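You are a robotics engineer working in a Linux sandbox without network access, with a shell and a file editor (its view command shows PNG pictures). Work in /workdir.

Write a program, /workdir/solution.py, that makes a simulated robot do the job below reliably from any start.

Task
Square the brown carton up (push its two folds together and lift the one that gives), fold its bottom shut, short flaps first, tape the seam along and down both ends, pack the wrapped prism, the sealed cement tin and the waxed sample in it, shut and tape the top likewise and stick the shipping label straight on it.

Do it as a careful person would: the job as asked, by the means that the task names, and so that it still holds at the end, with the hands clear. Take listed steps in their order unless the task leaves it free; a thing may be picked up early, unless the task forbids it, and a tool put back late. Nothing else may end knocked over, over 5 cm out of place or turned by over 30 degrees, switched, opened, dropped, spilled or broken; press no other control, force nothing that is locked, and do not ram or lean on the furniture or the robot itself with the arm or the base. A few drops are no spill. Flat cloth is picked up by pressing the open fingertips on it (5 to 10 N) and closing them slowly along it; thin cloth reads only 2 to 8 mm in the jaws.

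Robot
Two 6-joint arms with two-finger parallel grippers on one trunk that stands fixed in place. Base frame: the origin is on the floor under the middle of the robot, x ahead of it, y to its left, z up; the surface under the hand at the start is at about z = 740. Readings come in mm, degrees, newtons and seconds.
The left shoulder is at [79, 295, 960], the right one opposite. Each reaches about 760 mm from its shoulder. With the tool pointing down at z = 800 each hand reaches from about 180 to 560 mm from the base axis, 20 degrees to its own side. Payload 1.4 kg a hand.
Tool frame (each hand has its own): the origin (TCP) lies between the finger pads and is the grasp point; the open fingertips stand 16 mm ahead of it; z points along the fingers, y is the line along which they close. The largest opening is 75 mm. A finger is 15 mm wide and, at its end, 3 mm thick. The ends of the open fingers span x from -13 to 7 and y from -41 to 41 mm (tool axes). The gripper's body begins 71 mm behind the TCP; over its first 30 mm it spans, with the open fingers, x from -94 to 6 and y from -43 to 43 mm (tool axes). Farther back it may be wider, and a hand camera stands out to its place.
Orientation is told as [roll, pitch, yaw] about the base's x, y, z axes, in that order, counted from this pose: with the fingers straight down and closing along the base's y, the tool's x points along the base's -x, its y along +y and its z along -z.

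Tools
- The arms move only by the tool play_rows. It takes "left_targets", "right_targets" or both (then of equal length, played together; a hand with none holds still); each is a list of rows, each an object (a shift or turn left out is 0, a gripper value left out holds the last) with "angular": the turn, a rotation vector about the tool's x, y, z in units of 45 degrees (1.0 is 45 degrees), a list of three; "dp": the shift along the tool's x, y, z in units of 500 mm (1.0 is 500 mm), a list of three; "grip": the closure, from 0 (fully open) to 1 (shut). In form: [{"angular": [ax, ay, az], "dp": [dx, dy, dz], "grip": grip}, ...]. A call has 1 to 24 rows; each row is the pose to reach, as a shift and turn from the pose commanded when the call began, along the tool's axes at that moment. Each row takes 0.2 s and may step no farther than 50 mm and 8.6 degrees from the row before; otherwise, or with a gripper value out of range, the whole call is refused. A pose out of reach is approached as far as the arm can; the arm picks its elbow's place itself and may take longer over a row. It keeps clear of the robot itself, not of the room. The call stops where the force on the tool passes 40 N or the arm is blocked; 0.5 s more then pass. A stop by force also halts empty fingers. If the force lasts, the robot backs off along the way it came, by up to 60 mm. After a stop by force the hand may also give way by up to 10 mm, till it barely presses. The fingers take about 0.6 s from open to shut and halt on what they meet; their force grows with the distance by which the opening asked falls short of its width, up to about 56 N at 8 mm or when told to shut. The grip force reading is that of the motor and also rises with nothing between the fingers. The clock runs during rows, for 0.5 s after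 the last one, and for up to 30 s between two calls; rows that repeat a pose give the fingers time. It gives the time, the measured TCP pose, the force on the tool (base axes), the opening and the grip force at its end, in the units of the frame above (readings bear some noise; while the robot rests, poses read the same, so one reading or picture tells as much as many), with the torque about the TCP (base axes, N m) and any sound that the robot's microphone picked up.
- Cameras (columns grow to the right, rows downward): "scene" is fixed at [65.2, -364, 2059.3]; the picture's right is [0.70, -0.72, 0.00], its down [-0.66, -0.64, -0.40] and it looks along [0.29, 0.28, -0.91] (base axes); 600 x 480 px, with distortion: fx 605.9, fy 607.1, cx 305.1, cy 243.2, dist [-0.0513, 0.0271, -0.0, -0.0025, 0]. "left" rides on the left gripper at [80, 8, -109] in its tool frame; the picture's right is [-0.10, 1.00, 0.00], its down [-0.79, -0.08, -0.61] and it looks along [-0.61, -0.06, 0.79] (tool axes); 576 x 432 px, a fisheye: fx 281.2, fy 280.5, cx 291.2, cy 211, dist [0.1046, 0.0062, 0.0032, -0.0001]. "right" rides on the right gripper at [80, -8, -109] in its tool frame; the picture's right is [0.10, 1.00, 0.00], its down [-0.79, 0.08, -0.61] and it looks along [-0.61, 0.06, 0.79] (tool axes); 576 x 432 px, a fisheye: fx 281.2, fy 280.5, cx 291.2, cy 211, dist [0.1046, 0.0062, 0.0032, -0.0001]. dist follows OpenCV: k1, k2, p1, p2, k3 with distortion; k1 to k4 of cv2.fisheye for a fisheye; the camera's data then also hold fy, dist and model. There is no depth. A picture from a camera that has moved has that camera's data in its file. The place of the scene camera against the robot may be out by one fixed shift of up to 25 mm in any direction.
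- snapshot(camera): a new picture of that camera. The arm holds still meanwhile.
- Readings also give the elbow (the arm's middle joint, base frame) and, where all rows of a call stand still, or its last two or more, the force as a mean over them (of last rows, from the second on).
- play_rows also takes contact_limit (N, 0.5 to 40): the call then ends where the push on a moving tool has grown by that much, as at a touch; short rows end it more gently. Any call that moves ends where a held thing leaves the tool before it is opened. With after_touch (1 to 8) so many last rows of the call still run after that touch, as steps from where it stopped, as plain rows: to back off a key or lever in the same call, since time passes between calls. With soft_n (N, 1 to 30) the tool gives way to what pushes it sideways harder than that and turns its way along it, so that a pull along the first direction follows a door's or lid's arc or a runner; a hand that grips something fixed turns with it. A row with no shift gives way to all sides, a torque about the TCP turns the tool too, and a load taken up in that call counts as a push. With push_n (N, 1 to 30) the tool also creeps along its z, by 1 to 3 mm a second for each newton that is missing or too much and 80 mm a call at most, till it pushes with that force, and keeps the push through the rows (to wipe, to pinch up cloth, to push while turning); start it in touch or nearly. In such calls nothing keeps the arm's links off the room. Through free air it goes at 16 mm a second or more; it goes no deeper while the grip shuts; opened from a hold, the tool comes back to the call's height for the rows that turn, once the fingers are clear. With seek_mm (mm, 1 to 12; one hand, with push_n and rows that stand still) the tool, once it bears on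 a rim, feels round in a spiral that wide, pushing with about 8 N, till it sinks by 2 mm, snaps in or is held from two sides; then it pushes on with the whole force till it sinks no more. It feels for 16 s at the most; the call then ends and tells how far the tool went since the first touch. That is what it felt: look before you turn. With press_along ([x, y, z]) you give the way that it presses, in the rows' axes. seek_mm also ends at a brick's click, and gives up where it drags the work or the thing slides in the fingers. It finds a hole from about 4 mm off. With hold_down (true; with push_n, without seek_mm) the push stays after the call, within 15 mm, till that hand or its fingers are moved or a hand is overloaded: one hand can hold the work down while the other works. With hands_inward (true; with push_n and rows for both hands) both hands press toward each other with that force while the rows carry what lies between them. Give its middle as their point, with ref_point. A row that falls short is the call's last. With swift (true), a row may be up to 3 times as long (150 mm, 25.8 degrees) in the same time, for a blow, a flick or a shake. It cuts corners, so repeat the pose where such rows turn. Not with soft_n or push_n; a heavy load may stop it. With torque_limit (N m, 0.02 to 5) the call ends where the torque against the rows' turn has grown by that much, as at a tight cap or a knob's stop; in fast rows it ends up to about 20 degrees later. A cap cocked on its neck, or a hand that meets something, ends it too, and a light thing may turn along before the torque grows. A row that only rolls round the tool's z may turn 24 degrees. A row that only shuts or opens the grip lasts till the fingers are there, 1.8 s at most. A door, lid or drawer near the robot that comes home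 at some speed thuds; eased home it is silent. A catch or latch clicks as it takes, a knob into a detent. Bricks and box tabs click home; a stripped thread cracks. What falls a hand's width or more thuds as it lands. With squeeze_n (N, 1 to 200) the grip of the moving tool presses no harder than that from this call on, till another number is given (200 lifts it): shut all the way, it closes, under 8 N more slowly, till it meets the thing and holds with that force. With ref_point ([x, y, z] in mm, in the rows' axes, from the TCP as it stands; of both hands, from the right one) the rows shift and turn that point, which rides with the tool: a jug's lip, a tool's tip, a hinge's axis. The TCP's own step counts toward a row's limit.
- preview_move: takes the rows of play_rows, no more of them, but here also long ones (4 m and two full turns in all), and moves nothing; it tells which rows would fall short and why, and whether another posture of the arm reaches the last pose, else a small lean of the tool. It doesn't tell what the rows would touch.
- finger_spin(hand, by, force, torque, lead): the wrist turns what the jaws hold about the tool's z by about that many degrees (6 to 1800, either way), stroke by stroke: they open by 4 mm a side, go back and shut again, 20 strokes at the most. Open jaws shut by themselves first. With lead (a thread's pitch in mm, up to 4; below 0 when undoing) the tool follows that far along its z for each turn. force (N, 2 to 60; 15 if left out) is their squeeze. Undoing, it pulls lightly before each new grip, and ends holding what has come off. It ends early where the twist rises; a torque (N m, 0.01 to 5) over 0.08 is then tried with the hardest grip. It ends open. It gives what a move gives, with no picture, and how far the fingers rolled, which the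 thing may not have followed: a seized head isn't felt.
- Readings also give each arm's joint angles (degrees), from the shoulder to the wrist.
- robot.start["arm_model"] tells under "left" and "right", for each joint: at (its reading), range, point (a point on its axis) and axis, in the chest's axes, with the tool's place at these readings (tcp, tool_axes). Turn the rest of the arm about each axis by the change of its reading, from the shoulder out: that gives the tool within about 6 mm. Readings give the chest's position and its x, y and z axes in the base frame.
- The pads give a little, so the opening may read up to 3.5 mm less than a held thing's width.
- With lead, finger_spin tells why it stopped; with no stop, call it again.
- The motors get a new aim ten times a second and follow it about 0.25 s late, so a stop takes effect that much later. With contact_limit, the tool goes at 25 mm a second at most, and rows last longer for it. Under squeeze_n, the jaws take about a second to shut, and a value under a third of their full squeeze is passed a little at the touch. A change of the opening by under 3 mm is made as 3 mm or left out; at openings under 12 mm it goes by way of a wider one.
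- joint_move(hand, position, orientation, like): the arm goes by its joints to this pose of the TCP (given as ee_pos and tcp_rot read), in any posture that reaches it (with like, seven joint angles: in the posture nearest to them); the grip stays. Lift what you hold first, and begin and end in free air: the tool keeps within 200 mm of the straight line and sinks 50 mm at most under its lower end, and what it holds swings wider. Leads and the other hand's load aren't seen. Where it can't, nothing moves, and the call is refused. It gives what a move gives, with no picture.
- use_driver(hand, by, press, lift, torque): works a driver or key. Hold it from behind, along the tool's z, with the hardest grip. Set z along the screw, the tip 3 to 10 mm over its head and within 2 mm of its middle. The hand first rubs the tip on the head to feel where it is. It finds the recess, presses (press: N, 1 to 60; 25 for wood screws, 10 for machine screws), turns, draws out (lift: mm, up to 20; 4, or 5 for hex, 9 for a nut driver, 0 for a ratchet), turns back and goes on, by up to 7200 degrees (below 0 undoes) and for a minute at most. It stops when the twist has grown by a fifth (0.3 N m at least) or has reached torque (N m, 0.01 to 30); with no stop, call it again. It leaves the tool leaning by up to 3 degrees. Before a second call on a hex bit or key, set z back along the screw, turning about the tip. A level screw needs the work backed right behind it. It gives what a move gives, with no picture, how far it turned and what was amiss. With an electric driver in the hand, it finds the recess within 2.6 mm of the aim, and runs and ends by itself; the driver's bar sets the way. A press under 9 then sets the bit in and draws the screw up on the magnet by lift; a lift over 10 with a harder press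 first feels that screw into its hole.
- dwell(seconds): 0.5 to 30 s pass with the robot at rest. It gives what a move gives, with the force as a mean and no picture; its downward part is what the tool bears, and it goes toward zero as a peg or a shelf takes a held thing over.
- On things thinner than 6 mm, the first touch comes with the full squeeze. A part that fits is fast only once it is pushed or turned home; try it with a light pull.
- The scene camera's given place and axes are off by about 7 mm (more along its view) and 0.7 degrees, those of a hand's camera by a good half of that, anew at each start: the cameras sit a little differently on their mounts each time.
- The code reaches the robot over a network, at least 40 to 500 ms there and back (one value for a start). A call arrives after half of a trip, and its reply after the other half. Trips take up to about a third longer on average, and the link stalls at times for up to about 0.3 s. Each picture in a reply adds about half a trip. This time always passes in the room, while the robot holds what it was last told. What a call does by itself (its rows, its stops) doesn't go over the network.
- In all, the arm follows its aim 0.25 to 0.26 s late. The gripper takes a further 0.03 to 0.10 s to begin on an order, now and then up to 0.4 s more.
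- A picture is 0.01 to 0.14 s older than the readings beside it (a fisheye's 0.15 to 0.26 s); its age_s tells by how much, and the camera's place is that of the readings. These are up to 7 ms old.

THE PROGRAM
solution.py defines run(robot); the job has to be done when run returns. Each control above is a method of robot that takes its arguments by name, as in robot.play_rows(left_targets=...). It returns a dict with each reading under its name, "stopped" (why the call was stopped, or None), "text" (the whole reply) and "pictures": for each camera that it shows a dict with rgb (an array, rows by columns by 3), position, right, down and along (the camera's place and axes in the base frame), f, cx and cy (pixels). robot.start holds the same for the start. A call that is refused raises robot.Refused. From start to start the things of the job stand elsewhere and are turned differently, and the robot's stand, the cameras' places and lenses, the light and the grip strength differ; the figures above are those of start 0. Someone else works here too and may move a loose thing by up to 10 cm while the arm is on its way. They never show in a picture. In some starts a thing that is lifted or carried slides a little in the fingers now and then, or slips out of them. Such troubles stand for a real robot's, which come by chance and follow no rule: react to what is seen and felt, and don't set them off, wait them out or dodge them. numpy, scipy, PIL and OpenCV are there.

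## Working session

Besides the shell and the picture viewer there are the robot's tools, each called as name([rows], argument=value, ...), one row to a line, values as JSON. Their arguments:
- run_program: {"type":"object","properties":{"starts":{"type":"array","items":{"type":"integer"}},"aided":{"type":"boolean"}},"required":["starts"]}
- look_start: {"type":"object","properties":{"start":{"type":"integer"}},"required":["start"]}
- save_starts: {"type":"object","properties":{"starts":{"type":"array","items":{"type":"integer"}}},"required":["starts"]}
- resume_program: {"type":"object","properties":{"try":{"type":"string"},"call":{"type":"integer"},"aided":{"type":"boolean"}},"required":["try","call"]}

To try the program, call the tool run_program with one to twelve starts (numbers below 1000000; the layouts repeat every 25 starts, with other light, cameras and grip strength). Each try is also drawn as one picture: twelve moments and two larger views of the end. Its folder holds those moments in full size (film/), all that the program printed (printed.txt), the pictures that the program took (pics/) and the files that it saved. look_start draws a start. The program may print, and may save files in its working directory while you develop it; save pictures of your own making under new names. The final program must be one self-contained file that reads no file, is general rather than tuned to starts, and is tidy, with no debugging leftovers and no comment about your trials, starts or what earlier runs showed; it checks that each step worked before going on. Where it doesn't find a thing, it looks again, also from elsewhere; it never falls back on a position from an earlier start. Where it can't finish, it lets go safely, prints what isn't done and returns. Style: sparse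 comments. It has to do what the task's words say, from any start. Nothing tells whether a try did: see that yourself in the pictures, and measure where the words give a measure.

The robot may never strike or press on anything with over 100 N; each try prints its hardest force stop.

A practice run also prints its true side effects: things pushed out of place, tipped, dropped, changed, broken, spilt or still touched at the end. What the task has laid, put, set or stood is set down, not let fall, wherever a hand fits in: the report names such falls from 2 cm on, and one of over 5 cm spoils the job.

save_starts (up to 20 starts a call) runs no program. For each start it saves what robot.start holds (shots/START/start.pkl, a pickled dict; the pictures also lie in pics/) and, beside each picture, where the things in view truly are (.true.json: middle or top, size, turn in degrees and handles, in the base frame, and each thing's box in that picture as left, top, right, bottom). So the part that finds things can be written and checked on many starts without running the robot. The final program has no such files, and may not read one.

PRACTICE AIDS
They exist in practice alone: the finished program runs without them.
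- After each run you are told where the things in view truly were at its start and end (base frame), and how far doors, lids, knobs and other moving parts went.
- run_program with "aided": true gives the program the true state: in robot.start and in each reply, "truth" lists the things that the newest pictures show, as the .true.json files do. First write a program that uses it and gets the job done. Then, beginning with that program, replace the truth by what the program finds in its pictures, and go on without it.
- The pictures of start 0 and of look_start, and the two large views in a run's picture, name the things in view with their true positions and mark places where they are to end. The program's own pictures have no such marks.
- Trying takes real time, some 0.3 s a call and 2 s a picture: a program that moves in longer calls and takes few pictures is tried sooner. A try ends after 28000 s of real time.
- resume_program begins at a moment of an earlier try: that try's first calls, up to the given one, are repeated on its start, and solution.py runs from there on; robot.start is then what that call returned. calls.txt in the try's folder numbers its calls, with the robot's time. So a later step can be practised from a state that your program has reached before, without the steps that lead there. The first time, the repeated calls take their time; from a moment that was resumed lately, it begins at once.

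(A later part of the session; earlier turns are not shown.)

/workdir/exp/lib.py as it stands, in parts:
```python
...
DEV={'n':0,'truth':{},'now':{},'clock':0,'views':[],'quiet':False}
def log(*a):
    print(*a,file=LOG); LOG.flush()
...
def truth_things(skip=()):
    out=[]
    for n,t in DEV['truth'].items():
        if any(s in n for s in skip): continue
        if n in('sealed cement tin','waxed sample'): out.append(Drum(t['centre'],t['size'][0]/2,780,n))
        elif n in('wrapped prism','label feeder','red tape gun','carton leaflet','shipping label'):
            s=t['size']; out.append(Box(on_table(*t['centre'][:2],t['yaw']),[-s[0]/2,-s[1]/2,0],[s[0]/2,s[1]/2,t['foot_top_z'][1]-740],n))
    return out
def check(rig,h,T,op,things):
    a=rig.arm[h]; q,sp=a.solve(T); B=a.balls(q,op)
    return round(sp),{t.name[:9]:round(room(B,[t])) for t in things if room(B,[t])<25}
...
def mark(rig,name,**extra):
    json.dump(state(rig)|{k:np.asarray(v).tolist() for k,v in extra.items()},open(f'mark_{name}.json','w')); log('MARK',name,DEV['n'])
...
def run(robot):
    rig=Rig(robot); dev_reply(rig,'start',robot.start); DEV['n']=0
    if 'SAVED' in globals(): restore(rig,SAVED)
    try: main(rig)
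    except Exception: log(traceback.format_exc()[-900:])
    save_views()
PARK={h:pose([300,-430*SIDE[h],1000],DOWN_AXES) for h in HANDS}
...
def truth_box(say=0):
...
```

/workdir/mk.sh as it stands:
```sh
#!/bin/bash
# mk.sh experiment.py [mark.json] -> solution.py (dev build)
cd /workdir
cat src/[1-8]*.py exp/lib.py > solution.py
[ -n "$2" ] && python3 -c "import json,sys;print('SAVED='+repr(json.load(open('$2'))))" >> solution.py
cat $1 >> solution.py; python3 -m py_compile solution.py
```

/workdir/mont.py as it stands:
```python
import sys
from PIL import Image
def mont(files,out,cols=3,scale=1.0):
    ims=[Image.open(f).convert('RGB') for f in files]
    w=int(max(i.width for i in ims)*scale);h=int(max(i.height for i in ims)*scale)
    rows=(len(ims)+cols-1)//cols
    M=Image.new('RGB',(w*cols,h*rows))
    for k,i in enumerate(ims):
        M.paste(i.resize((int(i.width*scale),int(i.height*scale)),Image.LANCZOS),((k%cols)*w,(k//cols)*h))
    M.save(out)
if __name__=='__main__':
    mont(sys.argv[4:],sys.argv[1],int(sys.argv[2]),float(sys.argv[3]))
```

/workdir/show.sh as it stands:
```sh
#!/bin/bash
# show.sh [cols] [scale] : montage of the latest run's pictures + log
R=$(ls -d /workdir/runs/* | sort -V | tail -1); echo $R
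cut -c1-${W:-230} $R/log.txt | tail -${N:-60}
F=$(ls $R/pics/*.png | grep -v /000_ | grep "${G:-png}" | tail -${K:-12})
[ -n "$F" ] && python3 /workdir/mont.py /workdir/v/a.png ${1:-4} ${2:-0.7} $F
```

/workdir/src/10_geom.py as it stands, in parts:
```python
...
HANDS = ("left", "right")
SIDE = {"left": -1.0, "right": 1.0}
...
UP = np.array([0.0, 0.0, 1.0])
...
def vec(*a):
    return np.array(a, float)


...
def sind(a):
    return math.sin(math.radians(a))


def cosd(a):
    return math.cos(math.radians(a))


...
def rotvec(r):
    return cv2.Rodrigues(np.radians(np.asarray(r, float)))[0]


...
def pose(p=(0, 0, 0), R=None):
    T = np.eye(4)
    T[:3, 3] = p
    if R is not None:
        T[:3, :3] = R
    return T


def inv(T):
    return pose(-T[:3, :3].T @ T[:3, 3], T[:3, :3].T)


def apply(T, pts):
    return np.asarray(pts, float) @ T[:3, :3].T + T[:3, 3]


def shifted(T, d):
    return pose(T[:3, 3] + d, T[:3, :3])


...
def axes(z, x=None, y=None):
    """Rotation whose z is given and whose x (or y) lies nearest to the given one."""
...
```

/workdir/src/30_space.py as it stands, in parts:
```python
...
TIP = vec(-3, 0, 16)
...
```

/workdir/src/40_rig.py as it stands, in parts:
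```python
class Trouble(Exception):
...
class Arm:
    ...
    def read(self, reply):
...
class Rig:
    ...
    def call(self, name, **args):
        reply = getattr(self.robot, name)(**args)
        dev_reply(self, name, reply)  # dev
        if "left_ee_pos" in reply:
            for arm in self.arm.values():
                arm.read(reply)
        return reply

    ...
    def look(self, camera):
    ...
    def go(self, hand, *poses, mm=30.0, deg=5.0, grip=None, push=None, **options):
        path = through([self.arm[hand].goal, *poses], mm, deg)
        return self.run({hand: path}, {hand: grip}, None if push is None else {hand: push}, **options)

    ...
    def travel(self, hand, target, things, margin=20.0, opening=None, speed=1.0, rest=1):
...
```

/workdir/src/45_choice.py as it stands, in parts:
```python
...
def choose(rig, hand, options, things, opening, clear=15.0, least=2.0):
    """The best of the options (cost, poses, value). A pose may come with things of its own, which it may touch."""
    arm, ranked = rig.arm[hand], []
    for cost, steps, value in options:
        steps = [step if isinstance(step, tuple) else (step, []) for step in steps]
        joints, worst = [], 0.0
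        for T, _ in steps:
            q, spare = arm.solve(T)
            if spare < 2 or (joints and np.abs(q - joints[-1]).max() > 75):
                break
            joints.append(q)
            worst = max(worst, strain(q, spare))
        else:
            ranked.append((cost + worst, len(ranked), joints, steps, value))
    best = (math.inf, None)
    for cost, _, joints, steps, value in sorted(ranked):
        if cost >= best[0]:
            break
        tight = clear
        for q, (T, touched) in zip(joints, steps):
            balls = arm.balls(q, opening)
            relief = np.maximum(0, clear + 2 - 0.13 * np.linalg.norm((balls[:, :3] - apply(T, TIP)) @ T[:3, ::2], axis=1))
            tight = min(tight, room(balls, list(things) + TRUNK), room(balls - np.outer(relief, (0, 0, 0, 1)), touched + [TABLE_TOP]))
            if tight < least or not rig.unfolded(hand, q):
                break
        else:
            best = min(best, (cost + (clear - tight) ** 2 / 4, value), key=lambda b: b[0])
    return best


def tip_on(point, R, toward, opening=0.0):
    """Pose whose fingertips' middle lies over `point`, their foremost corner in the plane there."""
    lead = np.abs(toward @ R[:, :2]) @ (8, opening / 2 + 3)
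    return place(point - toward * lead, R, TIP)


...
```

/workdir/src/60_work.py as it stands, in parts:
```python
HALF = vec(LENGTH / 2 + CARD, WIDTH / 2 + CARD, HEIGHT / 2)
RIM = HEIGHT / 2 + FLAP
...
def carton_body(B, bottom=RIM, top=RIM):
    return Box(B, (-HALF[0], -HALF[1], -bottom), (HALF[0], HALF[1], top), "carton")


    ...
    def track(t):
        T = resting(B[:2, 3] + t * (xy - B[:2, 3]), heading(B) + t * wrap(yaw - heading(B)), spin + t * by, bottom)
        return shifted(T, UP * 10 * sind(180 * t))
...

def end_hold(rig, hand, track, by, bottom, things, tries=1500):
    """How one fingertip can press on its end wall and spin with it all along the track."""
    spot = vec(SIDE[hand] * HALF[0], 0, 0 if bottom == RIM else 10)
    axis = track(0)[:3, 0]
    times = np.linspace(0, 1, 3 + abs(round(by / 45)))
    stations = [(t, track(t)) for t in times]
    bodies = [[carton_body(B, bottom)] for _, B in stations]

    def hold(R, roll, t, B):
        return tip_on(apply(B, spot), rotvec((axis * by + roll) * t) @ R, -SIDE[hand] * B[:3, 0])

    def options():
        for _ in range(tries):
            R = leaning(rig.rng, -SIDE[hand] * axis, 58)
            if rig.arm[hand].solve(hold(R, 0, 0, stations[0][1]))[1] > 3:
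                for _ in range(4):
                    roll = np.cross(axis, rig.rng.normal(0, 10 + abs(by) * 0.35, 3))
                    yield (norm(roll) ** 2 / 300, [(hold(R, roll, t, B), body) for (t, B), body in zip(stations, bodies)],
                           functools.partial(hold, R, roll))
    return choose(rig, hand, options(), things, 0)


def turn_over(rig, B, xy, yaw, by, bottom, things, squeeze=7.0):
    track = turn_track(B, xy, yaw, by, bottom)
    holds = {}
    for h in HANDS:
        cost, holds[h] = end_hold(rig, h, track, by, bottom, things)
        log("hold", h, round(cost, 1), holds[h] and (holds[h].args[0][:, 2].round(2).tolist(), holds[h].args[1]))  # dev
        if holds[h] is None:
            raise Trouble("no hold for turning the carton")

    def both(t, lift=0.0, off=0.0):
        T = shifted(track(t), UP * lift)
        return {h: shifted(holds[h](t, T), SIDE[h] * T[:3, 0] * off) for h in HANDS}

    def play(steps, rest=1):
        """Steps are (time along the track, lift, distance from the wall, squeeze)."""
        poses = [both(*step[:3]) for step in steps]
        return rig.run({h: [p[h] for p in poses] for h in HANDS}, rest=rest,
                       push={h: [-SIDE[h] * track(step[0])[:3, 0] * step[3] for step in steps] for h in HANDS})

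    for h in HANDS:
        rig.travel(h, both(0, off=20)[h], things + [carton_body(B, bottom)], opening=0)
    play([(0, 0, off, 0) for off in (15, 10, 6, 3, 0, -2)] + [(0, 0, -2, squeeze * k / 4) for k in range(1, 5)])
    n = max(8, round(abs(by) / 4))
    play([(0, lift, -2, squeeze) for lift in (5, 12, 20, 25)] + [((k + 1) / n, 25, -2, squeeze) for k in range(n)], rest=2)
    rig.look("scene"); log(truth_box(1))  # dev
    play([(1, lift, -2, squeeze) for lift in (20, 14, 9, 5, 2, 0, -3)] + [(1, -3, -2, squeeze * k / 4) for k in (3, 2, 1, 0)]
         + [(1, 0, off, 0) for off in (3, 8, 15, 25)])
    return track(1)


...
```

resume_program(try="036_start28", call=63, aided=true)

```text
start 28: the program ran to its end; ended at 169 s after 31 calls; force stops 0; side effects: ship carton right is still touched; ship carton left is still touched; picture: runs/039_start28/film.png
truly, at the start (base frame, mm): brown carton middle [462.0, -30.0, 742.0], turned -95.0 degrees; wrapped prism middle [276.0, 168.0, 760.0], turned 108.0 degrees; brown carton inside top [418.0, -26.0, 818.0], turned -95.0 degrees; sealed cement tin middle [375.0, 173.0, 760.0], turned 152.0 degrees; waxed sample middle [329.0, 332.0, 760.0], turned 135.0 degrees; shipping label middle [459.0, 256.0, 815.0], turned -72.0 degrees; brown carton front bottom flap middle [373.0, -22.0, 742.0], turned to 0.0 degrees (shut 90.0, open 0.0); brown carton left bottom flap middle [381.0, 13.0, 748.0], turned to 0.0 degrees (shut 90.0, open 0.0); brown carton back bottom flap middle [359.0, -171.0, 751.0], turned to 0.0 degrees (shut 90.0, open 0.0); label feeder middle [484.0, 264.0, 777.0], turned -72.0 degrees; brown carton left wall middle [465.0, 5.0, 748.0], turned to 2.0 degrees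 (shut 90.0, open 0.0); brown carton back wall middle [448.0, -180.0, 751.0], turned to 178.0 degrees (shut 90.0, open 0.0); brown carton left top flap middle [550.0, -4.0, 748.0], turned to 0.0 degrees (shut 90.0, open 0.0); brown carton front top flap middle [550.0, -39.0, 742.0], turned to 0.0 degrees (shut 90.0, open 0.0); brown carton back top flap middle [536.0, -188.0, 751.0], turned to 0.0 degrees (shut 90.0, open 0.0)
truly, at the end (base frame, mm): brown carton middle [466.0, -9.0, 768.0], turned -96.0 degrees; wrapped prism middle [276.0, 168.0, 760.0], turned 108.0 degrees; sealed cement tin middle [375.0, 173.0, 760.0], turned 152.0 degrees; shipping label middle [459.0, 256.0, 815.0], turned -72.0 degrees; brown carton left wall middle [474.0, 70.0, 813.0], turned to 52.7 degrees (shut 90.0, open 0.0); brown carton right wall middle [452.0, -147.0, 863.0], turned to 52.7 degrees (shut 90.0, open 0.0); brown carton left bottom flap middle [389.0, 78.0, 813.0], turned to 0.6 degrees (shut 90.0, open 0.0); brown carton right bottom flap middle [368.0, -138.0, 863.0], turned to -0.0 degrees (shut 90.0, open 0.0); brown carton left top flap middle [558.0, 61.0, 813.0], turned to 1.3 degrees (shut 90.0, open 0.0); brown carton right top flap middle [537.0, -155.0, 863.0], turned to -0.0 degrees (shut 90.0, open 0.0); brown carton back wall middle [460.0, -68.0, 909.0], turned to 127.3 degrees (shut 90.0, open 0.0); brown carton front bottom flap middle [377.0, 0.0, 768.0], turned to 0.6 degrees (shut 90.0, open 0.0); brown carton back bottom flap middle [372.0, -59.0, 909.0], turned to 0.0 degrees (shut 90.0, open 0.0); brown carton front top flap middle [554.0, -18.0, 768.0], turned to 0.0 degrees (shut 90.0, open 0.0); brown carton back top flap middle [548.0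, -77.0, 909.0], turned to 0.0 degrees (shut 90.0, open 0.0); label feeder middle [484.0, 264.0, 777.0], turned -72.0 degrees
truly, parts that move: brown carton front bottom flap turns from 90 (shut) to 0 (open) degrees: 0 at the start, 0 to 0.6 on the way, 0.6 at the end; brown carton left bottom flap turns from 90 (shut) to 0 (open) degrees: 0 at the start, 0 to 0.6 on the way, 0.6 at the end; brown carton back bottom flap turns from 90 (shut) to 0 (open) degrees: 0 at the start, 0 to 0 on the way, 0 at the end; brown carton left wall turns from 90 (shut) to 0 (open) degrees: 2 at the start, 2 to 85.2 on the way, 52.7 at the end; brown carton back wall turns from 90 (shut) to 0 (open) degrees: 178 at the start, 94.8 to 178 on the way, 127.3 at the end; brown carton left top flap turns from 90 (shut) to 0 (open) degrees: 0 at the start, 0 to 1.3 on the way, 1.3 at the end; brown carton front top flap turns from 90 (shut) to 0 (open) degrees: 0 at the start, 0 to 0 on the way, 0 at the end; brown carton back top flap turns from 90 (shut) to 0 (open) degrees: 0 at the start, 0 to 0 on the way, 0 at the end
```

```bash
cd /workdir && G='left\|right' ./show.sh 2 1
```

```text
/workdir/runs/039_start28
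box [464.3 -26.3 818.5] yaw -95.4 spin -90.0 tip -0.2 th 85.2
left [[0.69, 0.27, -0.68], [-0.48, 0.87, -0.14], [0.55, 0.42, 0.72]]
right [[-0.61, -0.49, -0.62], [0.06, -0.81, 0.58], [-0.79, 0.32, 0.53]]
o8 150.4 [464.3 -26.3 818.5] yaw -95.4 spin -90.0 tip -0.2 th 85.2 [-129.4    4.7   -3.6  128.3    3.2   -4. ]
o3 151.8 [464.3 -26.3 818.5] yaw -95.4 spin -90.0 tip -0.2 th 85.2 [-125.2    2.2   -0.6  124.3    3.6   -4.1]
o0 153.3 [464.3 -26.3 818.5] yaw -95.4 spin -90.0 tip -0.2 th 85.2 [-122.1    1.1    0.1  120.8    4.3   -4.5]
o-2 154.9 [464.2 -27.6 818.2] yaw -95.4 spin -90.1 tip -0.0 th 84.1 [-121.7   -0.     1.4  117.8    4.4   -3.2]
f1 [-1.  1.  2. -1. -2.  2.] 156.4 [464.2 -27.6 818.2] yaw -95.4 spin -90.1 tip 0.0 th 84.1 [-121.3   -0.3    1.2  117.8    4.8   -2.6]
f2 [-2.  2.  2. -1. -2.  1.] 157.9 [464.2 -27.6 818.2] yaw -95.4 spin -90.1 tip 0.0 th 84.1 [-120.8   -1.3    2.   117.7    5.    -2.2]
f3 [-1.  2.  2. -1. -3.  1.] 160.0 [464.2 -27.6 818.2] yaw -95.4 spin -90.1 tip 0.0 th 84.1 [-120.5   -1.6    2.1  117.6    5.    -2.3]
f4 [-1.  3.  1. -1. -3.  1.] 161.5 [464.2 -27.6 818.2] yaw -95.4 spin -90.1 tip -0.0 th 84.1 [-120.1   -1.7    2.1  117.3    4.8   -2.5]
f5 [-1.  4.  2. -1. -5.  1.] 163.1 [464.2 -27.6 818.2] yaw -95.4 spin -90.1 tip 0.0 th 84.0 [-119.4   -2.4    2.4  116.9    5.1   -2.7]
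f6 [-0.  2.  2. -1. -2.  1.] 165.4 [463.2 -35.5 834.5] yaw -95.7 spin -90.0 tip 10.4 th 58.9 [-117.8   -8.2   -2.5   96.9   39.5   -5.1]
f7 [-1.  2.  2. -0. -2.  0.] 166.9 [463.  -36.9 836.2] yaw -95.6 spin -90.0 tip 11.7 th 56.2 [-113.5  -12.6   -3.9   92.    42.3   -6.5]
f8 [-1.  3.  1. -1. -2.  0.] 168.3 [462.9 -38.5 838.2] yaw -95.6 spin -90.0 tip 13.2 th 52.7 [-111.2  -14.2   -6.    86.5   45.2   -9.3]
```

View /workdir/v/a.png

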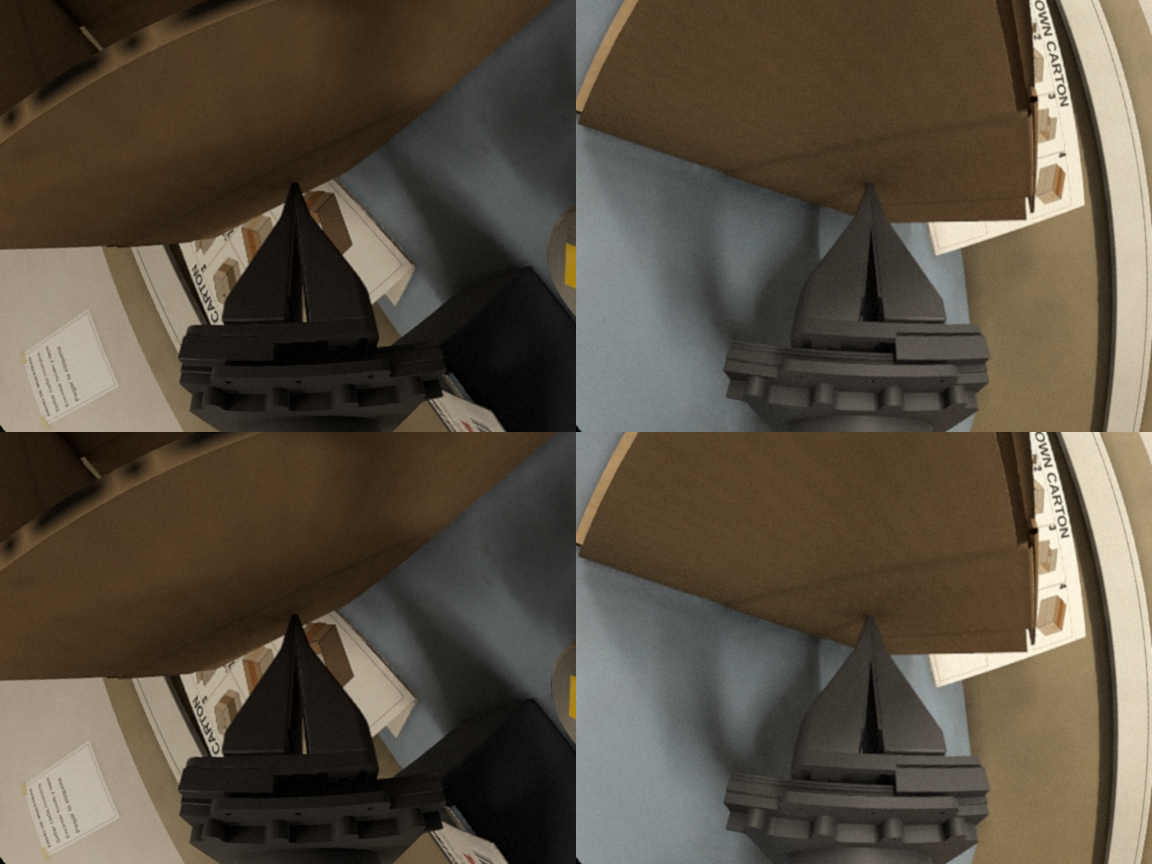

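```bash
cd /workdir && cat > exp/e19.py <<'E'
def main(rig):
    DEV['quiet']=True; rig.look('scene'); B=truth_box(); log(truth_box(1)); things=truth_things()
    u,v=B[:3,0],B[:3,2]
    def st(name):
        rig.look('scene'); B=truth_box(); t=np.concatenate([apply(inv(B)@rig.arm[h].now,TIP) for h in HANDS])
        log(name,truth_box(1).split('spin')[1],t.round(),np.r_[rig.arm['left'].force,rig.arm['right'].force].round())
    def P(h,y,off,op):
        R=axes(-SIDE[h]*u-UP*(1.0 if h=='left' else .8),x=-UP)
        return tip_on(apply(B,(SIDE[h]*HALF[0]-y*.08,y,0)),R,-SIDE[h]*u,op)@pose(R.T@u*SIDE[h]*off)
    def play(steps,op):
        rig.run({h:[P(h,y+(4 if h=='left' else -4),off,op) for y,off,f in steps] for h in HANDS},grip={h:1-op/75 for h in HANDS},push={h:[-SIDE[h]*u*s[2] for s in steps] for h in HANDS},rest=2)
    for h in HANDS:
        log(check(rig,h,P(h,10,15,40),40,things)); rig.travel(h,P(h,0,15,40),things+[carton_body(B)],opening=40)
    for op in (40,10,0):
        play([(0,15,0)]*3+[(0,8,0),(0,2,0),(0,-2,0),(0,-2,3),(0,-2,6),(0,-2,8)],op); st('sq%d'%op)
        for y in(10,20): play([(y,-2,8)],op); st(' down')
        play([(0,-2,8),(-10,-2,8),(-20,-2,8)],op); st(' up'); rig.call('dwell',seconds=3); st(' wait')
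        play([(-10,-2,8),(0,-2,8),(0,-2,4),(0,-2,0),(0,8,0),(0,15,0)],op)
E
./mk.sh exp/e19.py runs/036_start28/mark_over.json
```

```text
(no output)
```

resume_program(try="036_start28", call=63, aided=true)

```text
start 28: the program ran to its end; ended at 194 s after 36 calls; force stops 0; side effects: none; picture: runs/040_start28/film.png
truly, at the start (base frame, mm): brown carton middle [462.0, -30.0, 742.0], turned -95.0 degrees; wrapped prism middle [276.0, 168.0, 760.0], turned 108.0 degrees; brown carton inside top [418.0, -26.0, 818.0], turned -95.0 degrees; sealed cement tin middle [375.0, 173.0, 760.0], turned 152.0 degrees; waxed sample middle [329.0, 332.0, 760.0], turned 135.0 degrees; shipping label middle [459.0, 256.0, 815.0], turned -72.0 degrees; brown carton front bottom flap middle [373.0, -22.0, 742.0], turned to 0.0 degrees (shut 90.0, open 0.0); brown carton left bottom flap middle [381.0, 13.0, 748.0], turned to 0.0 degrees (shut 90.0, open 0.0); brown carton back bottom flap middle [359.0, -171.0, 751.0], turned to 0.0 degrees (shut 90.0, open 0.0); label feeder middle [484.0, 264.0, 777.0], turned -72.0 degrees; brown carton left wall middle [465.0, 5.0, 748.0], turned to 2.0 degrees (shut 90.0, open 0.0); brown carton back wall middle [448.0, -180.0, 751.0], turned to 178.0 degrees (shut 90.0, open 0.0); brown carton left top flap middle [550.0, -4.0, 748.0], turned to 0.0 degrees (shut 90.0, open 0.0); brown carton front top flap middle [550.0, -39.0, 742.0], turned to 0.0 degrees (shut 90.0, open 0.0); brown carton back top flap middle [536.0, -188.0, 751.0], turned to 0.0 degrees (shut 90.0, open 0.0)
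truly, at the end (base frame, mm): brown carton middle [462.0, -12.0, 742.0], turned -95.0 degrees; wrapped prism middle [276.0, 168.0, 760.0], turned 108.0 degrees; sealed cement tin middle [375.0, 173.0, 760.0], turned 152.0 degrees; waxed sample middle [329.0, 332.0, 760.0], turned 135.0 degrees; shipping label middle [459.0, 256.0, 815.0], turned -72.0 degrees; brown carton left wall middle [471.0, 86.0, 818.0], turned to 79.1 degrees (shut 90.0, open 0.0); brown carton right wall middle [451.0, -137.0, 817.0], turned to 79.1 degrees (shut 90.0, open 0.0); brown carton left top flap middle [556.0, 77.0, 818.0], turned to 1.2 degrees (shut 90.0, open 0.0); brown carton right top flap middle [535.0, -145.0, 817.0], turned to -0.0 degrees (shut 90.0, open 0.0); brown carton right bottom flap middle [366.0, -129.0, 817.0], turned to -0.0 degrees (shut 90.0, open 0.0); brown carton left bottom flap middle [387.0, 93.0, 818.0], turned to 0.6 degrees (shut 90.0, open 0.0); brown carton back wall middle [460.0, -40.0, 893.0], turned to 100.9 degrees (shut 90.0, open 0.0); label feeder middle [484.0, 264.0, 777.0], turned -72.0 degrees; brown carton back top flap middle [548.0, -48.0, 893.0], turned to 0.0 degrees (shut 90.0, open 0.0); brown carton back bottom flap middle [371.0, -31.0, 893.0], turned to 0.0 degrees (shut 90.0, open 0.0); brown carton front top flap middle [551.0, -20.0, 742.0], turned to 0.0 degrees (shut 90.0, open 0.0)
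truly, parts that move: brown carton front bottom flap turns from 90 (shut) to 0 (open) degrees: 0 at the start, 0 to 0.6 on the way, 0.6 at the end; brown carton left bottom flap turns from 90 (shut) to 0 (open) degrees: 0 at the start, 0 to 0.6 on the way, 0.6 at the end; brown carton back bottom flap turns from 90 (shut) to 0 (open) degrees: 0 at the start, 0 to 0 on the way, 0 at the end; brown carton left wall turns from 90 (shut) to 0 (open) degrees: 2 at the start, 2 to 85.2 on the way, 79.1 at the end; brown carton back wall turns from 90 (shut) to 0 (open) degrees: 178 at the start, 94.8 to 178 on the way, 100.9 at the end; brown carton left top flap turns from 90 (shut) to 0 (open) degrees: 0 at the start, 0 to 1.3 on the way, 1.2 at the end; brown carton front top flap turns from 90 (shut) to 0 (open) degrees: 0 at the start, 0 to 0 on the way, 0 at the end; brown carton back top flap turns from 90 (shut) to 0 (open) degrees: 0 at the start, 0 to 0 on the way, 0 at the end
```

```bash
cd /workdir && ./show.sh
```

```text
/workdir/runs/040_start28
box [464.3 -26.3 818.5] yaw -95.4 spin -90.0 tip -0.2 th 85.2
(37, {'shipping ': 4, 'label fee': 5, 'carton le': 13})
(37, {})
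sq40  -90.0 tip 5.7 th 78.6 [-114.    0.    0.  109.   17.   -2.] [ 0.  6.  2.  2. -6. -1.]
 down  -90.0 tip 3.1 th 81.3 [-114.    9.   -1.  110.   16.   -3.] [ 0.  7.  2. -0. -8.  1.]
 down  -90.1 tip 0.3 th 84.4 [-114.   20.   -1.  111.   17.   -2.] [ 0.  7.  2. -0. -8.  1.]
 up  -90.0 tip 13.3 th 70.0 [-107.  -21.    1.  105.   19.    2.] [ 0.  5. -1. -1. -4. -1.]
 wait  -90.0 tip 13.3 th 69.9 [-107.  -21.    1.  105.   19.    2.] [ 1.  5. -1. -1. -4. -1.]
sq10  -90.2 tip -0.2 th 80.0 [-114.    2.    2.  114.   -5.    0.] [ 1.  7.  2.  0. -7.  1.]
 down  -90.0 tip 1.3 th 80.8 [-114.    7.    2.  111.   10.    0.] [ 1.  8.  2. -1. -8.  1.]
 down  -90.1 tip -0.0 th 83.2 [-114.   19.    3.  111.   13.    1.] [ 1.  7.  2. -0. -7.  1.]
 up  -90.0 tip 13.3 th 69.8 [-108.  -18.    4.  104.   18.    3.] [ 1.  5. -1. -0. -5. -1.]
 wait  -90.0 tip 13.3 th 69.8 [-108.  -18.    4.  105.   18.    3.] [ 0.  5. -1. -0. -4. -1.]
sq0  -90.1 tip 1.9 th 79.0 [-113.   -0.    2.  113.    2.    1.] [ 0.  6.  2.  0. -6.  0.]
 down  -90.1 tip 0.9 th 81.0 [-114.    8.    4.  111.    9.    2.] [ 1.  8.  2. -0. -7.  1.]
 down  -90.0 tip 0.0 th 83.3 [-114.   18.    4.  111.   14.    3.] [ 1.  7.  2. -1. -7.  1.]
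 up  -90.0 tip 13.0 th 70.0 [-108.  -19.    3.  105.   18.    7.] [ 1.  5. -1. -0. -5. -1.]
 wait  -90.1 tip 13.0 th 70.0 [-108.  -19.    3.  105.   17.    7.] [ 1.  5. -1. -0. -4. -1.]
```

```bash
cd /workdir && cat > exp/e19.py <<'E'
def main(rig):
    DEV['quiet']=True; rig.look('scene'); B=truth_box(); log(truth_box(1)); things=truth_things()
    u,v=B[:3,0],B[:3,2]
    def st(name):
        rig.look('scene'); B=truth_box(); t=np.concatenate([apply(inv(B)@rig.arm[h].now,TIP) for h in HANDS])
        log(name,truth_box(1).split('spin')[1],t.round(),np.r_[rig.arm['left'].force,rig.arm['right'].force].round())
    RR={'left':axes(u-UP,x=-UP)}
    def P(h,y,off,op):
        R=RR[h]
        return tip_on(apply(B,(SIDE[h]*HALF[0]-y*.08,y,0)),R,-SIDE[h]*u,op)@pose(R.T@u*SIDE[h]*off)
    def play(steps,op):
        rig.run({h:[P(h,y0+(2 if h=='left' else y-2),off,op) for y,off,f in steps] for h in HANDS},grip={h:1-op/75 for h in HANDS},push={h:[-SIDE[h]*u*s[2] for s in steps] for h in HANDS},rest=2)
    op=0
    for y0,R in ((0,axes(-u+v*.3-UP*.1,x=-v)),(45,axes(-u-UP*.8,x=-UP)),(45,axes(-u-UP*.6,x=-v)),(-45,axes(-u+v*.3-UP*.1,x=-v))):
        RR['right']=R
        for h in HANDS:
            log(check(rig,h,P(h,y0,15,op),op,things)); rig.travel(h,P(h,y0,15,op),things+[carton_body(B)],opening=op)
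        play([(0,15,0)]*3+[(0,8,0),(0,2,0),(0,-2,0),(0,-2,3),(0,-2,6),(0,-2,8)],op); st('sq%d'%y0)
        play([(12,-2,8)],op); st(' down')
        play([(0,-2,8),(-12,-2,8)],op); st(' up')
        play([(0,-2,8),(0,-2,4),(0,-2,0),(0,8,0),(0,25,0)],op)
E
./mk.sh exp/e19.py runs/036_start28/mark_over.json
```

```text
(no output)
```

resume_program(try="036_start28", call=63, aided=true)

```text
start 28: the program ran to its end; ended at 208 s after 38 calls; force stops 0; side effects: none; picture: runs/041_start28/film.png
truly, at the start (base frame, mm): brown carton middle [462.0, -30.0, 742.0], turned -95.0 degrees; wrapped prism middle [276.0, 168.0, 760.0], turned 108.0 degrees; brown carton inside top [418.0, -26.0, 818.0], turned -95.0 degrees; sealed cement tin middle [375.0, 173.0, 760.0], turned 152.0 degrees; waxed sample middle [329.0, 332.0, 760.0], turned 135.0 degrees; shipping label middle [459.0, 256.0, 815.0], turned -72.0 degrees; brown carton front bottom flap middle [373.0, -22.0, 742.0], turned to 0.0 degrees (shut 90.0, open 0.0); brown carton left bottom flap middle [381.0, 13.0, 748.0], turned to 0.0 degrees (shut 90.0, open 0.0); brown carton back bottom flap middle [359.0, -171.0, 751.0], turned to 0.0 degrees (shut 90.0, open 0.0); label feeder middle [484.0, 264.0, 777.0], turned -72.0 degrees; brown carton left wall middle [465.0, 5.0, 748.0], turned to 2.0 degrees (shut 90.0, open 0.0); brown carton back wall middle [448.0, -180.0, 751.0], turned to 178.0 degrees (shut 90.0, open 0.0); brown carton left top flap middle [550.0, -4.0, 748.0], turned to 0.0 degrees (shut 90.0, open 0.0); brown carton front top flap middle [550.0, -39.0, 742.0], turned to 0.0 degrees (shut 90.0, open 0.0); brown carton back top flap middle [536.0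, -188.0, 751.0], turned to 0.0 degrees (shut 90.0, open 0.0)
truly, at the end (base frame, mm): brown carton middle [477.0, 25.0, 742.0], turned -98.0 degrees; wrapped prism middle [276.0, 168.0, 760.0], turned 108.0 degrees; sealed cement tin middle [376.0, 178.0, 760.0], turned 152.0 degrees; waxed sample middle [329.0, 332.0, 760.0], turned 135.0 degrees; shipping label middle [459.0, 256.0, 815.0], turned -72.0 degrees; brown carton left wall middle [487.0, 104.0, 812.0], turned to 64.7 degrees (shut 90.0, open 0.0); brown carton right wall middle [457.0, -118.0, 811.0], turned to 64.7 degrees (shut 90.0, open 0.0); brown carton left bottom flap middle [403.0, 114.0, 812.0], turned to 1.0 degrees (shut 90.0, open 0.0); brown carton left top flap middle [571.0, 92.0, 812.0], turned to 1.2 degrees (shut 90.0, open 0.0); brown carton right bottom flap middle [373.0, -106.0, 811.0], turned to -0.0 degrees (shut 90.0, open 0.0); brown carton right top flap middle [542.0, -129.0, 811.0], turned to -0.0 degrees (shut 90.0, open 0.0); brown carton back wall middle [468.0, -39.0, 881.0], turned to 115.3 degrees (shut 90.0, open 0.0); label feeder middle [484.0, 264.0, 777.0], turned -72.0 degrees; brown carton back bottom flap middle [380.0, -27.0, 881.0], turned to 0.0 degrees (shut 90.0, open 0.0); brown carton back top flap middle [556.0, -50.0, 881.0], turned to 0.0 degrees (shut 90.0, open 0.0); brown carton front bottom flap middle [389.0, 37.0, 742.0], turned to 0.6 degrees (shut 90.0, open 0.0)
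truly, parts that move: brown carton front bottom flap turns from 90 (shut) to 0 (open) degrees: 0 at the start, 0 to 0.6 on the way, 0.6 at the end; brown carton left bottom flap turns from 90 (shut) to 0 (open) degrees: 0 at the start, 0 to 1 on the way, 1 at the end; brown carton back bottom flap turns from 90 (shut) to 0 (open) degrees: 0 at the start, 0 to 0 on the way, 0 at the end; brown carton left wall turns from 90 (shut) to 0 (open) degrees: 2 at the start, 2 to 85.2 on the way, 64.7 at the end; brown carton back wall turns from 90 (shut) to 0 (open) degrees: 178 at the start, 94.8 to 178 on the way, 115.3 at the end; brown carton left top flap turns from 90 (shut) to 0 (open) degrees: 0 at the start, 0 to 1.3 on the way, 1.2 at the end; brown carton front top flap turns from 90 (shut) to 0 (open) degrees: 0 at the start, 0 to 0.1 on the way, 0.1 at the end; brown carton back top flap turns from 90 (shut) to 0 (open) degrees: 0 at the start, 0 to 0 on the way, 0 at the end
```

```bash
cd /workdir && ./show.sh
```

```text
/workdir/runs/041_start28
box [464.3 -26.3 818.5] yaw -95.4 spin -90.0 tip -0.2 th 85.2
(37, {'shipping ': 14, 'label fee': 15, 'carton le': 13})
(15, {})
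sq0  -90.3 tip 1.7 th 60.7 [-109.   -8.   -6.  114.    3.   -4.] [ 1.  6.  2. -1. -7.  0.]
 down  -90.3 tip -1.6 th 58.3 [-107.   -8.   -7.  113.    3.   -4.] [ 1.  5.  1. -2. -6.  1.]
 up  -90.2 tip 7.0 th 54.1 [-105.  -11.   -7.  111.    3.   -5.] [ 1.  5.  1.  1. -4. -2.]
(37, {'shipping ': -31, 'label fee': -30, 'carton le': 12})
(37, {})
sq45  -90.0 tip -0.1 th 76.9 [-122.   41.  -12.  122.   33.   -1.] [-1. 11. 11.  2. -5. -1.]
 down  -90.2 tip -0.2 th 76.8 [-121.   41.  -12.  118.   33.    0.] [-1. 13. 10. -1. -8.  5.]
 up  -90.1 tip -0.2 th 76.4 [-121.   41.  -12.  113.   14.   -2.] [-1. 11. 13.  0. -2. -2.]
(37, {'shipping ': -31, 'label fee': -30, 'carton le': 12})
(29, {})
sq45  -90.1 tip -0.1 th 71.6 [-123.   33.   -3.  101.   37.  -13.] [-1.  8.  7.  1. -3. -2.]
 down  -90.0 tip -0.3 th 69.7 [-124.   32.   -3.   97.   45.  -11.] [-2.  7. 11. -2. -2.  1.]
 up  -90.0 tip 5.6 th 67.1 [-126.   32.   -3.   95.   43.  -11.] [-2.  7. 12.  2. -1. -2.]
(38, {'carton le': 20})
(14, {})
sq-45  -90.1 tip -0.1 th 73.9 [-99. -50.  -4. 127. -48.  -5.] [ 1.  6.  3.  0. -8.  1.]
 down  -90.0 tip -0.3 th 65.2 [-88. -55.  -6. 133. -42.  -4.] [ 1.  6.  2. -2. -7.  2.]
 up  -90.4 tip 6.7 th 58.3 [-81. -52.  -7. 136. -39.  -5.] [ 1.  5.  1.  1. -4. -2.]
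```

```bash
cd /workdir
python3 - <<'E'
s=open('src/60_work.py').read()
a=s.index("    def hold(R, roll, t, B):"); b=s.index("    return choose(rig, hand, options(), things, 0)")
s=s[:a]+'''    def hold(leans, roll, t, B):
        inward = -SIDE[hand] * B[:3, 0]
        lean = (leans[0] + t * (leans[1] - leans[0])) @ (np.cross(UP, inward), UP)
        R = rotvec(lean) @ rotvec(B[:3, 0] * (roll + by * t * 1.06)) @ axes(inward, x=UP)
        return tip_on(apply(B, spot), R, inward)

    def options():
        for _ in range(tries):
            ways, sizes = rig.rng.normal(0, 45) + rig.rng.normal(0, 20, 2), rig.rng.uniform(16, 25, 2)
            leans = [vec(cosd(way), sind(way)) * size for way, size in zip(ways, sizes)]
            way = functools.partial(hold, leans, rig.rng.uniform(0, 360))
            yield sizes.max() / 4, [(way(t, B), body) for (t, B), body in zip(stations, bodies)], way
'''+s[b:]
s=s.replace("    axis = track(0)[:3, 0]\n","").replace("(holds[h].args[0][:, 2].round(2).tolist(), holds[h].args[1])","holds[h].args")
open('src/60_work.py','w').write(s)
E
cat > exp/e20.py <<'E'
def main(rig):
    DEV['quiet']=True; rig.look('scene'); B=truth_box(); log(truth_box(1)); TH=truth_things()
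    turn_over(rig,B,vec(450,-110),-80,-90,RIM,TH)
    rig.look('scene'); log(truth_box(1)); mark(rig,'stand')
E
./mk.sh exp/e20.py runs/036_start28/mark_over.json
```

```text
(no output)
```

resume_program(try="036_start28", call=63, aided=true)

```text
start 28: the program ran to its end; ended at 139 s after 1 calls; force stops 0; side effects: none; picture: runs/042_start28/film.png
truly, at the start (base frame, mm): brown carton middle [462.0, -30.0, 742.0], turned -95.0 degrees; wrapped prism middle [276.0, 168.0, 760.0], turned 108.0 degrees; brown carton inside top [418.0, -26.0, 818.0], turned -95.0 degrees; sealed cement tin middle [375.0, 173.0, 760.0], turned 152.0 degrees; waxed sample middle [329.0, 332.0, 760.0], turned 135.0 degrees; shipping label middle [459.0, 256.0, 815.0], turned -72.0 degrees; brown carton front bottom flap middle [373.0, -22.0, 742.0], turned to 0.0 degrees (shut 90.0, open 0.0); brown carton left bottom flap middle [381.0, 13.0, 748.0], turned to 0.0 degrees (shut 90.0, open 0.0); brown carton back bottom flap middle [359.0, -171.0, 751.0], turned to 0.0 degrees (shut 90.0, open 0.0); label feeder middle [484.0, 264.0, 777.0], turned -72.0 degrees; brown carton left wall middle [465.0, 5.0, 748.0], turned to 2.0 degrees (shut 90.0, open 0.0); brown carton back wall middle [448.0, -180.0, 751.0], turned to 178.0 degrees (shut 90.0, open 0.0); brown carton left top flap middle [550.0, -4.0, 748.0], turned to 0.0 degrees (shut 90.0, open 0.0); brown carton front top flap middle [550.0, -39.0, 742.0], turned to 0.0 degrees (shut 90.0, open 0.0); brown carton back top flap middle [536.0, -188.0, 751.0], turned to 0.0 degrees (shut 90.0, open 0.0)
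truly, at the end (base frame, mm): brown carton middle [465.0, -20.0, 742.0], turned -95.0 degrees; wrapped prism middle [276.0, 168.0, 760.0], turned 108.0 degrees; sealed cement tin middle [375.0, 173.0, 760.0], turned 152.0 degrees; waxed sample middle [329.0, 332.0, 760.0], turned 135.0 degrees; shipping label middle [459.0, 256.0, 815.0], turned -72.0 degrees; brown carton right wall middle [454.0, -138.0, 818.0], turned to 85.2 degrees (shut 90.0, open 0.0); brown carton right bottom flap middle [369.0, -130.0, 818.0], turned to -0.0 degrees (shut 90.0, open 0.0); label feeder middle [484.0, 264.0, 777.0], turned -72.0 degrees; brown carton right top flap middle [539.0, -146.0, 818.0], turned to -0.0 degrees (shut 90.0, open 0.0); brown carton back wall middle [464.0, -33.0, 895.0], turned to 94.8 degrees (shut 90.0, open 0.0); brown carton left bottom flap middle [390.0, 93.0, 819.0], turned to 0.6 degrees (shut 90.0, open 0.0); brown carton back bottom flap middle [375.0, -24.0, 895.0], turned to 0.0 degrees (shut 90.0, open 0.0); brown carton back top flap middle [552.0, -41.0, 895.0], turned to 0.0 degrees (shut 90.0, open 0.0); brown carton left wall middle [475.0, 85.0, 819.0], turned to 85.2 degrees (shut 90.0, open 0.0); brown carton left top flap middle [559.0, 76.0, 819.0], turned to 1.3 degrees (shut 90.0, open 0.0); brown carton front bottom flap middle [377.0, -12.0, 742.0], turned to 0.6 degrees (shut 90.0, open 0.0)
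truly, parts that move: brown carton front bottom flap turns from 90 (shut) to 0 (open) degrees: 0 at the start, 0 to 0.6 on the way, 0.6 at the end; brown carton left bottom flap turns from 90 (shut) to 0 (open) degrees: 0 at the start, 0 to 0.6 on the way, 0.6 at the end; brown carton back bottom flap turns from 90 (shut) to 0 (open) degrees: 0 at the start, 0 to 0 on the way, 0 at the end; brown carton left wall turns from 90 (shut) to 0 (open) degrees: 2 at the start, 2 to 85.2 on the way, 85.2 at the end; brown carton back wall turns from 90 (shut) to 0 (open) degrees: 178 at the start, 94.8 to 178 on the way, 94.8 at the end; brown carton left top flap turns from 90 (shut) to 0 (open) degrees: 0 at the start, 0 to 1.3 on the way, 1.3 at the end; brown carton front top flap turns from 90 (shut) to 0 (open) degrees: 0 at the start, 0 to 0 on the way, 0 at the end; brown carton back top flap turns from 90 (shut) to 0 (open) degrees: 0 at the start, 0 to 0 on the way, 0 at the end
```

```bash
cd /workdir && ./show.sh
```

```text
/workdir/runs/042_start28
box [464.3 -26.3 818.5] yaw -95.4 spin -90.0 tip -0.2 th 85.2
hold left inf None
Traceback (most recent call last):
  File "solution.py", line 1040, in run
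    try: main(rig)
         ~~~~^^^^^
  File "solution.py", line 1125, in main
    turn_over(rig,B,vec(450,-110),-80,-90,RIM,TH)
    ~~~~~~~~~^^^^^^^^^^^^^^^^^^^^^^^^^^^^^^^^^^^^
  File "solution.py", line 948, in turn_over
    raise Trouble("no hold for turning the carton")
<run_path>.Trouble: no hold for turning the carton
```

```bash
cd /workdir && cat >> exp/lib.py <<'E'
def aided_push(rig,d):
    B=truth_box(); TH=truth_things(); u=B[:3,0]; h='left'
    R=axes(u*.55-UP,x=-u); P=lambda s:tip_on(apply(B,(-HALF[0]-6+s,55,0)),R,u,75)
    best=choose(rig,h,[(0,[(f(-10),[carton_body(B)]),f(d)],f) for t in(.5,.7,1) for sg in(-1,1) for y in(55,35) for f in[lambda s,t=t,sg=sg,y=y:tip_on(apply(B,(-HALF[0]-6+s,y,0)),axes(u*t-UP,x=u*sg),u,75)]],TH,75)
    log('push',best[0]); P=best[1]
    rig.travel(h,P(-10),TH+[carton_body(B)],opening=75); rig.go(h,P(d),mm=10); rig.go(h,shifted(P(d-30),UP*40)); rig.look('scene'); log(truth_box(1))
E
cat > exp/e20.py <<'E'
def main(rig):
    DEV['quiet']=True; rig.look('scene'); rig.travel('right',PARK['right'],truth_things()+[carton_body(truth_box())]); aided_push(rig,125)
    B=truth_box(); TH=truth_things(); mark(rig,'pushed')
    turn_over(rig,B,vec(430,-150),-85,-90,RIM,TH)
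    rig.look('scene'); log(truth_box(1)); mark(rig,'stand')
E
./mk.sh exp/e20.py runs/036_start28/mark_over.json
```

```text
(no output)
```

resume_program(try="036_start28", call=63, aided=true)

```text
start 28: the program ran to its end; ended at 175 s after 14 calls; force stops 0; side effects: none; picture: runs/043_start28/film.png
truly, at the start (base frame, mm): brown carton middle [462.0, -30.0, 742.0], turned -95.0 degrees; wrapped prism middle [276.0, 168.0, 760.0], turned 108.0 degrees; brown carton inside top [418.0, -26.0, 818.0], turned -95.0 degrees; sealed cement tin middle [375.0, 173.0, 760.0], turned 152.0 degrees; waxed sample middle [329.0, 332.0, 760.0], turned 135.0 degrees; shipping label middle [459.0, 256.0, 815.0], turned -72.0 degrees; brown carton front bottom flap middle [373.0, -22.0, 742.0], turned to 0.0 degrees (shut 90.0, open 0.0); brown carton left bottom flap middle [381.0, 13.0, 748.0], turned to 0.0 degrees (shut 90.0, open 0.0); brown carton back bottom flap middle [359.0, -171.0, 751.0], turned to 0.0 degrees (shut 90.0, open 0.0); label feeder middle [484.0, 264.0, 777.0], turned -72.0 degrees; brown carton left wall middle [465.0, 5.0, 748.0], turned to 2.0 degrees (shut 90.0, open 0.0); brown carton back wall middle [448.0, -180.0, 751.0], turned to 178.0 degrees (shut 90.0, open 0.0); brown carton left top flap middle [550.0, -4.0, 748.0], turned to 0.0 degrees (shut 90.0, open 0.0); brown carton front top flap middle [550.0, -39.0, 742.0], turned to 0.0 degrees (shut 90.0, open 0.0); brown carton back top flap middle [536.0, -188.0, 751.0], turned to 0.0 degrees (shut 90.0, open 0.0)
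truly, at the end (base frame, mm): brown carton middle [369.0, -152.0, 866.0], turned -67.0 degrees; wrapped prism middle [276.0, 168.0, 760.0], turned 108.0 degrees; brown carton inside top [440.0, -121.0, 911.0], turned -67.0 degrees; sealed cement tin middle [375.0, 173.0, 760.0], turned 152.0 degrees; waxed sample middle [329.0, 332.0, 760.0], turned 135.0 degrees; shipping label middle [459.0, 256.0, 815.0], turned -72.0 degrees; brown carton left wall middle [402.0, -53.0, 866.0], turned to 63.0 degrees (shut 90.0, open 0.0); brown carton right wall middle [489.0, -258.0, 866.0], turned to 63.0 degrees (shut 90.0, open 0.0); brown carton left top flap middle [402.0, -54.0, 782.0], turned to 1.3 degrees (shut 90.0, open 0.0); brown carton left bottom flap middle [402.0, -53.0, 951.0], turned to 0.6 degrees (shut 90.0, open 0.0); brown carton right top flap middle [489.0, -258.0, 782.0], turned to -0.0 degrees (shut 90.0, open 0.0); brown carton right bottom flap middle [489.0, -258.0, 951.0], turned to -0.0 degrees (shut 90.0, open 0.0); brown carton back wall middle [522.0, -159.0, 866.0], turned to 117.0 degrees (shut 90.0, open 0.0); brown carton front top flap middle [369.0, -152.0, 778.0], turned to 0.0 degrees (shut 90.0, open 0.0); brown carton front bottom flap middle [369.0, -152.0, 955.0], turned to 0.6 degrees (shut 90.0, open 0.0); brown carton back top flap middle [522.0, -159.0, 778.0], turned to 0.1 degrees (shut 90.0, open 0.0)
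truly, parts that move: brown carton front bottom flap turns from 90 (shut) to 0 (open) degrees: 0 at the start, 0 to 0.6 on the way, 0.6 at the end; brown carton left bottom flap turns from 90 (shut) to 0 (open) degrees: 0 at the start, 0 to 0.6 on the way, 0.6 at the end; brown carton back bottom flap turns from 90 (shut) to 0 (open) degrees: 0 at the start, 0 to 0 on the way, 0 at the end; brown carton left wall turns from 90 (shut) to 0 (open) degrees: 2 at the start, 2 to 85.2 on the way, 63 at the end; brown carton back wall turns from 90 (shut) to 0 (open) degrees: 178 at the start, 94.8 to 178 on the way, 117 at the end; brown carton left top flap turns from 90 (shut) to 0 (open) degrees: 0 at the start, 0 to 1.3 on the way, 1.3 at the end; brown carton front top flap turns from 90 (shut) to 0 (open) degrees: 0 at the start, 0 to 0 on the way, 0 at the end; brown carton back top flap turns from 90 (shut) to 0 (open) degrees: 0 at the start, 0 to 0.1 on the way, 0.1 at the end
```

```bash
cd /workdir && ./show.sh
```

```text
/workdir/runs/043_start28
push 31.25256357151948
box [ 454.5 -147.6  805. ] yaw -94.5 spin -90.1 tip -0.3 th 54.7
MARK pushed 69
hold left 4.4 ([array([11.8, 12. ]), array([ 6.8, 16.4])], 214.72567096578953)
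hold right 17.8 ([array([ 16.8, -14.3]), array([ 18.7, -13. ])], 145.81823104741002)
box [ 439.7 -154.8  866.4] yaw -68.9 spin -180.0 tip 0.0 th 63.9
!! spare right -1.3 [-23.7  64.2  67.3  89.3  23.8  -7.5]
box [ 445.5 -155.6  866.3] yaw -66.8 spin 180.0 tip -0.0 th 63.0
MARK stand 77
```

```bash
cd /workdir && python3 - <<'E'
s=open('src/60_work.py').read()
s=s.replace("def end_hold(rig, hand, track, by, bottom, things, tries=1500):","def end_hold(rig, hand, spot, track, by, bottom, things, tries=600):")
s=s.replace("    spot = vec(SIDE[hand] * HALF[0], 0, 0 if bottom == RIM else 10)\n","")
a=s.index("    holds = {}\n"); b=s.index("    def both(t, lift")
s=s[:a]+'''    best = (math.inf, None)
    for cost, y, z in spots:
        if cost < best[0]:
            found = {h: end_hold(rig, h, vec(SIDE[h] * HALF[0], y - SIDE[h] * skew, z), track, by, bottom, things) for h in HANDS}
            log("hold", y, z, [round(c, 1) for c, _ in found.values()])  # dev
            best = min(best, (cost + sum(c for c, _ in found.values()), {h: f for h, (_, f) in found.items()}), key=lambda b: b[0])
    holds = best[1]
    if holds is None:
        raise Trouble("no hold for turning the carton")

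'''+s[b:]
s=s.replace("things, squeeze=7.0):","things, spots, skew=0.0, squeeze=7.0):")
open('src/60_work.py','w').write(s)
E
cat > exp/e20.py <<'E'
def main(rig):
    DEV['quiet']=True; rig.look('scene'); B=truth_box(); TH=truth_things()
    turn_over(rig,B,vec(430,-110),-85,-90,RIM,TH,[(0,0,-10),(10,-20,-30),(30,-35,-40),(60,-50,-40)],9)
    rig.look('scene'); log(truth_box(1)); mark(rig,'stand')
E
./mk.sh exp/e20.py runs/036_start28/mark_over.json
```

```text
(no output)
```

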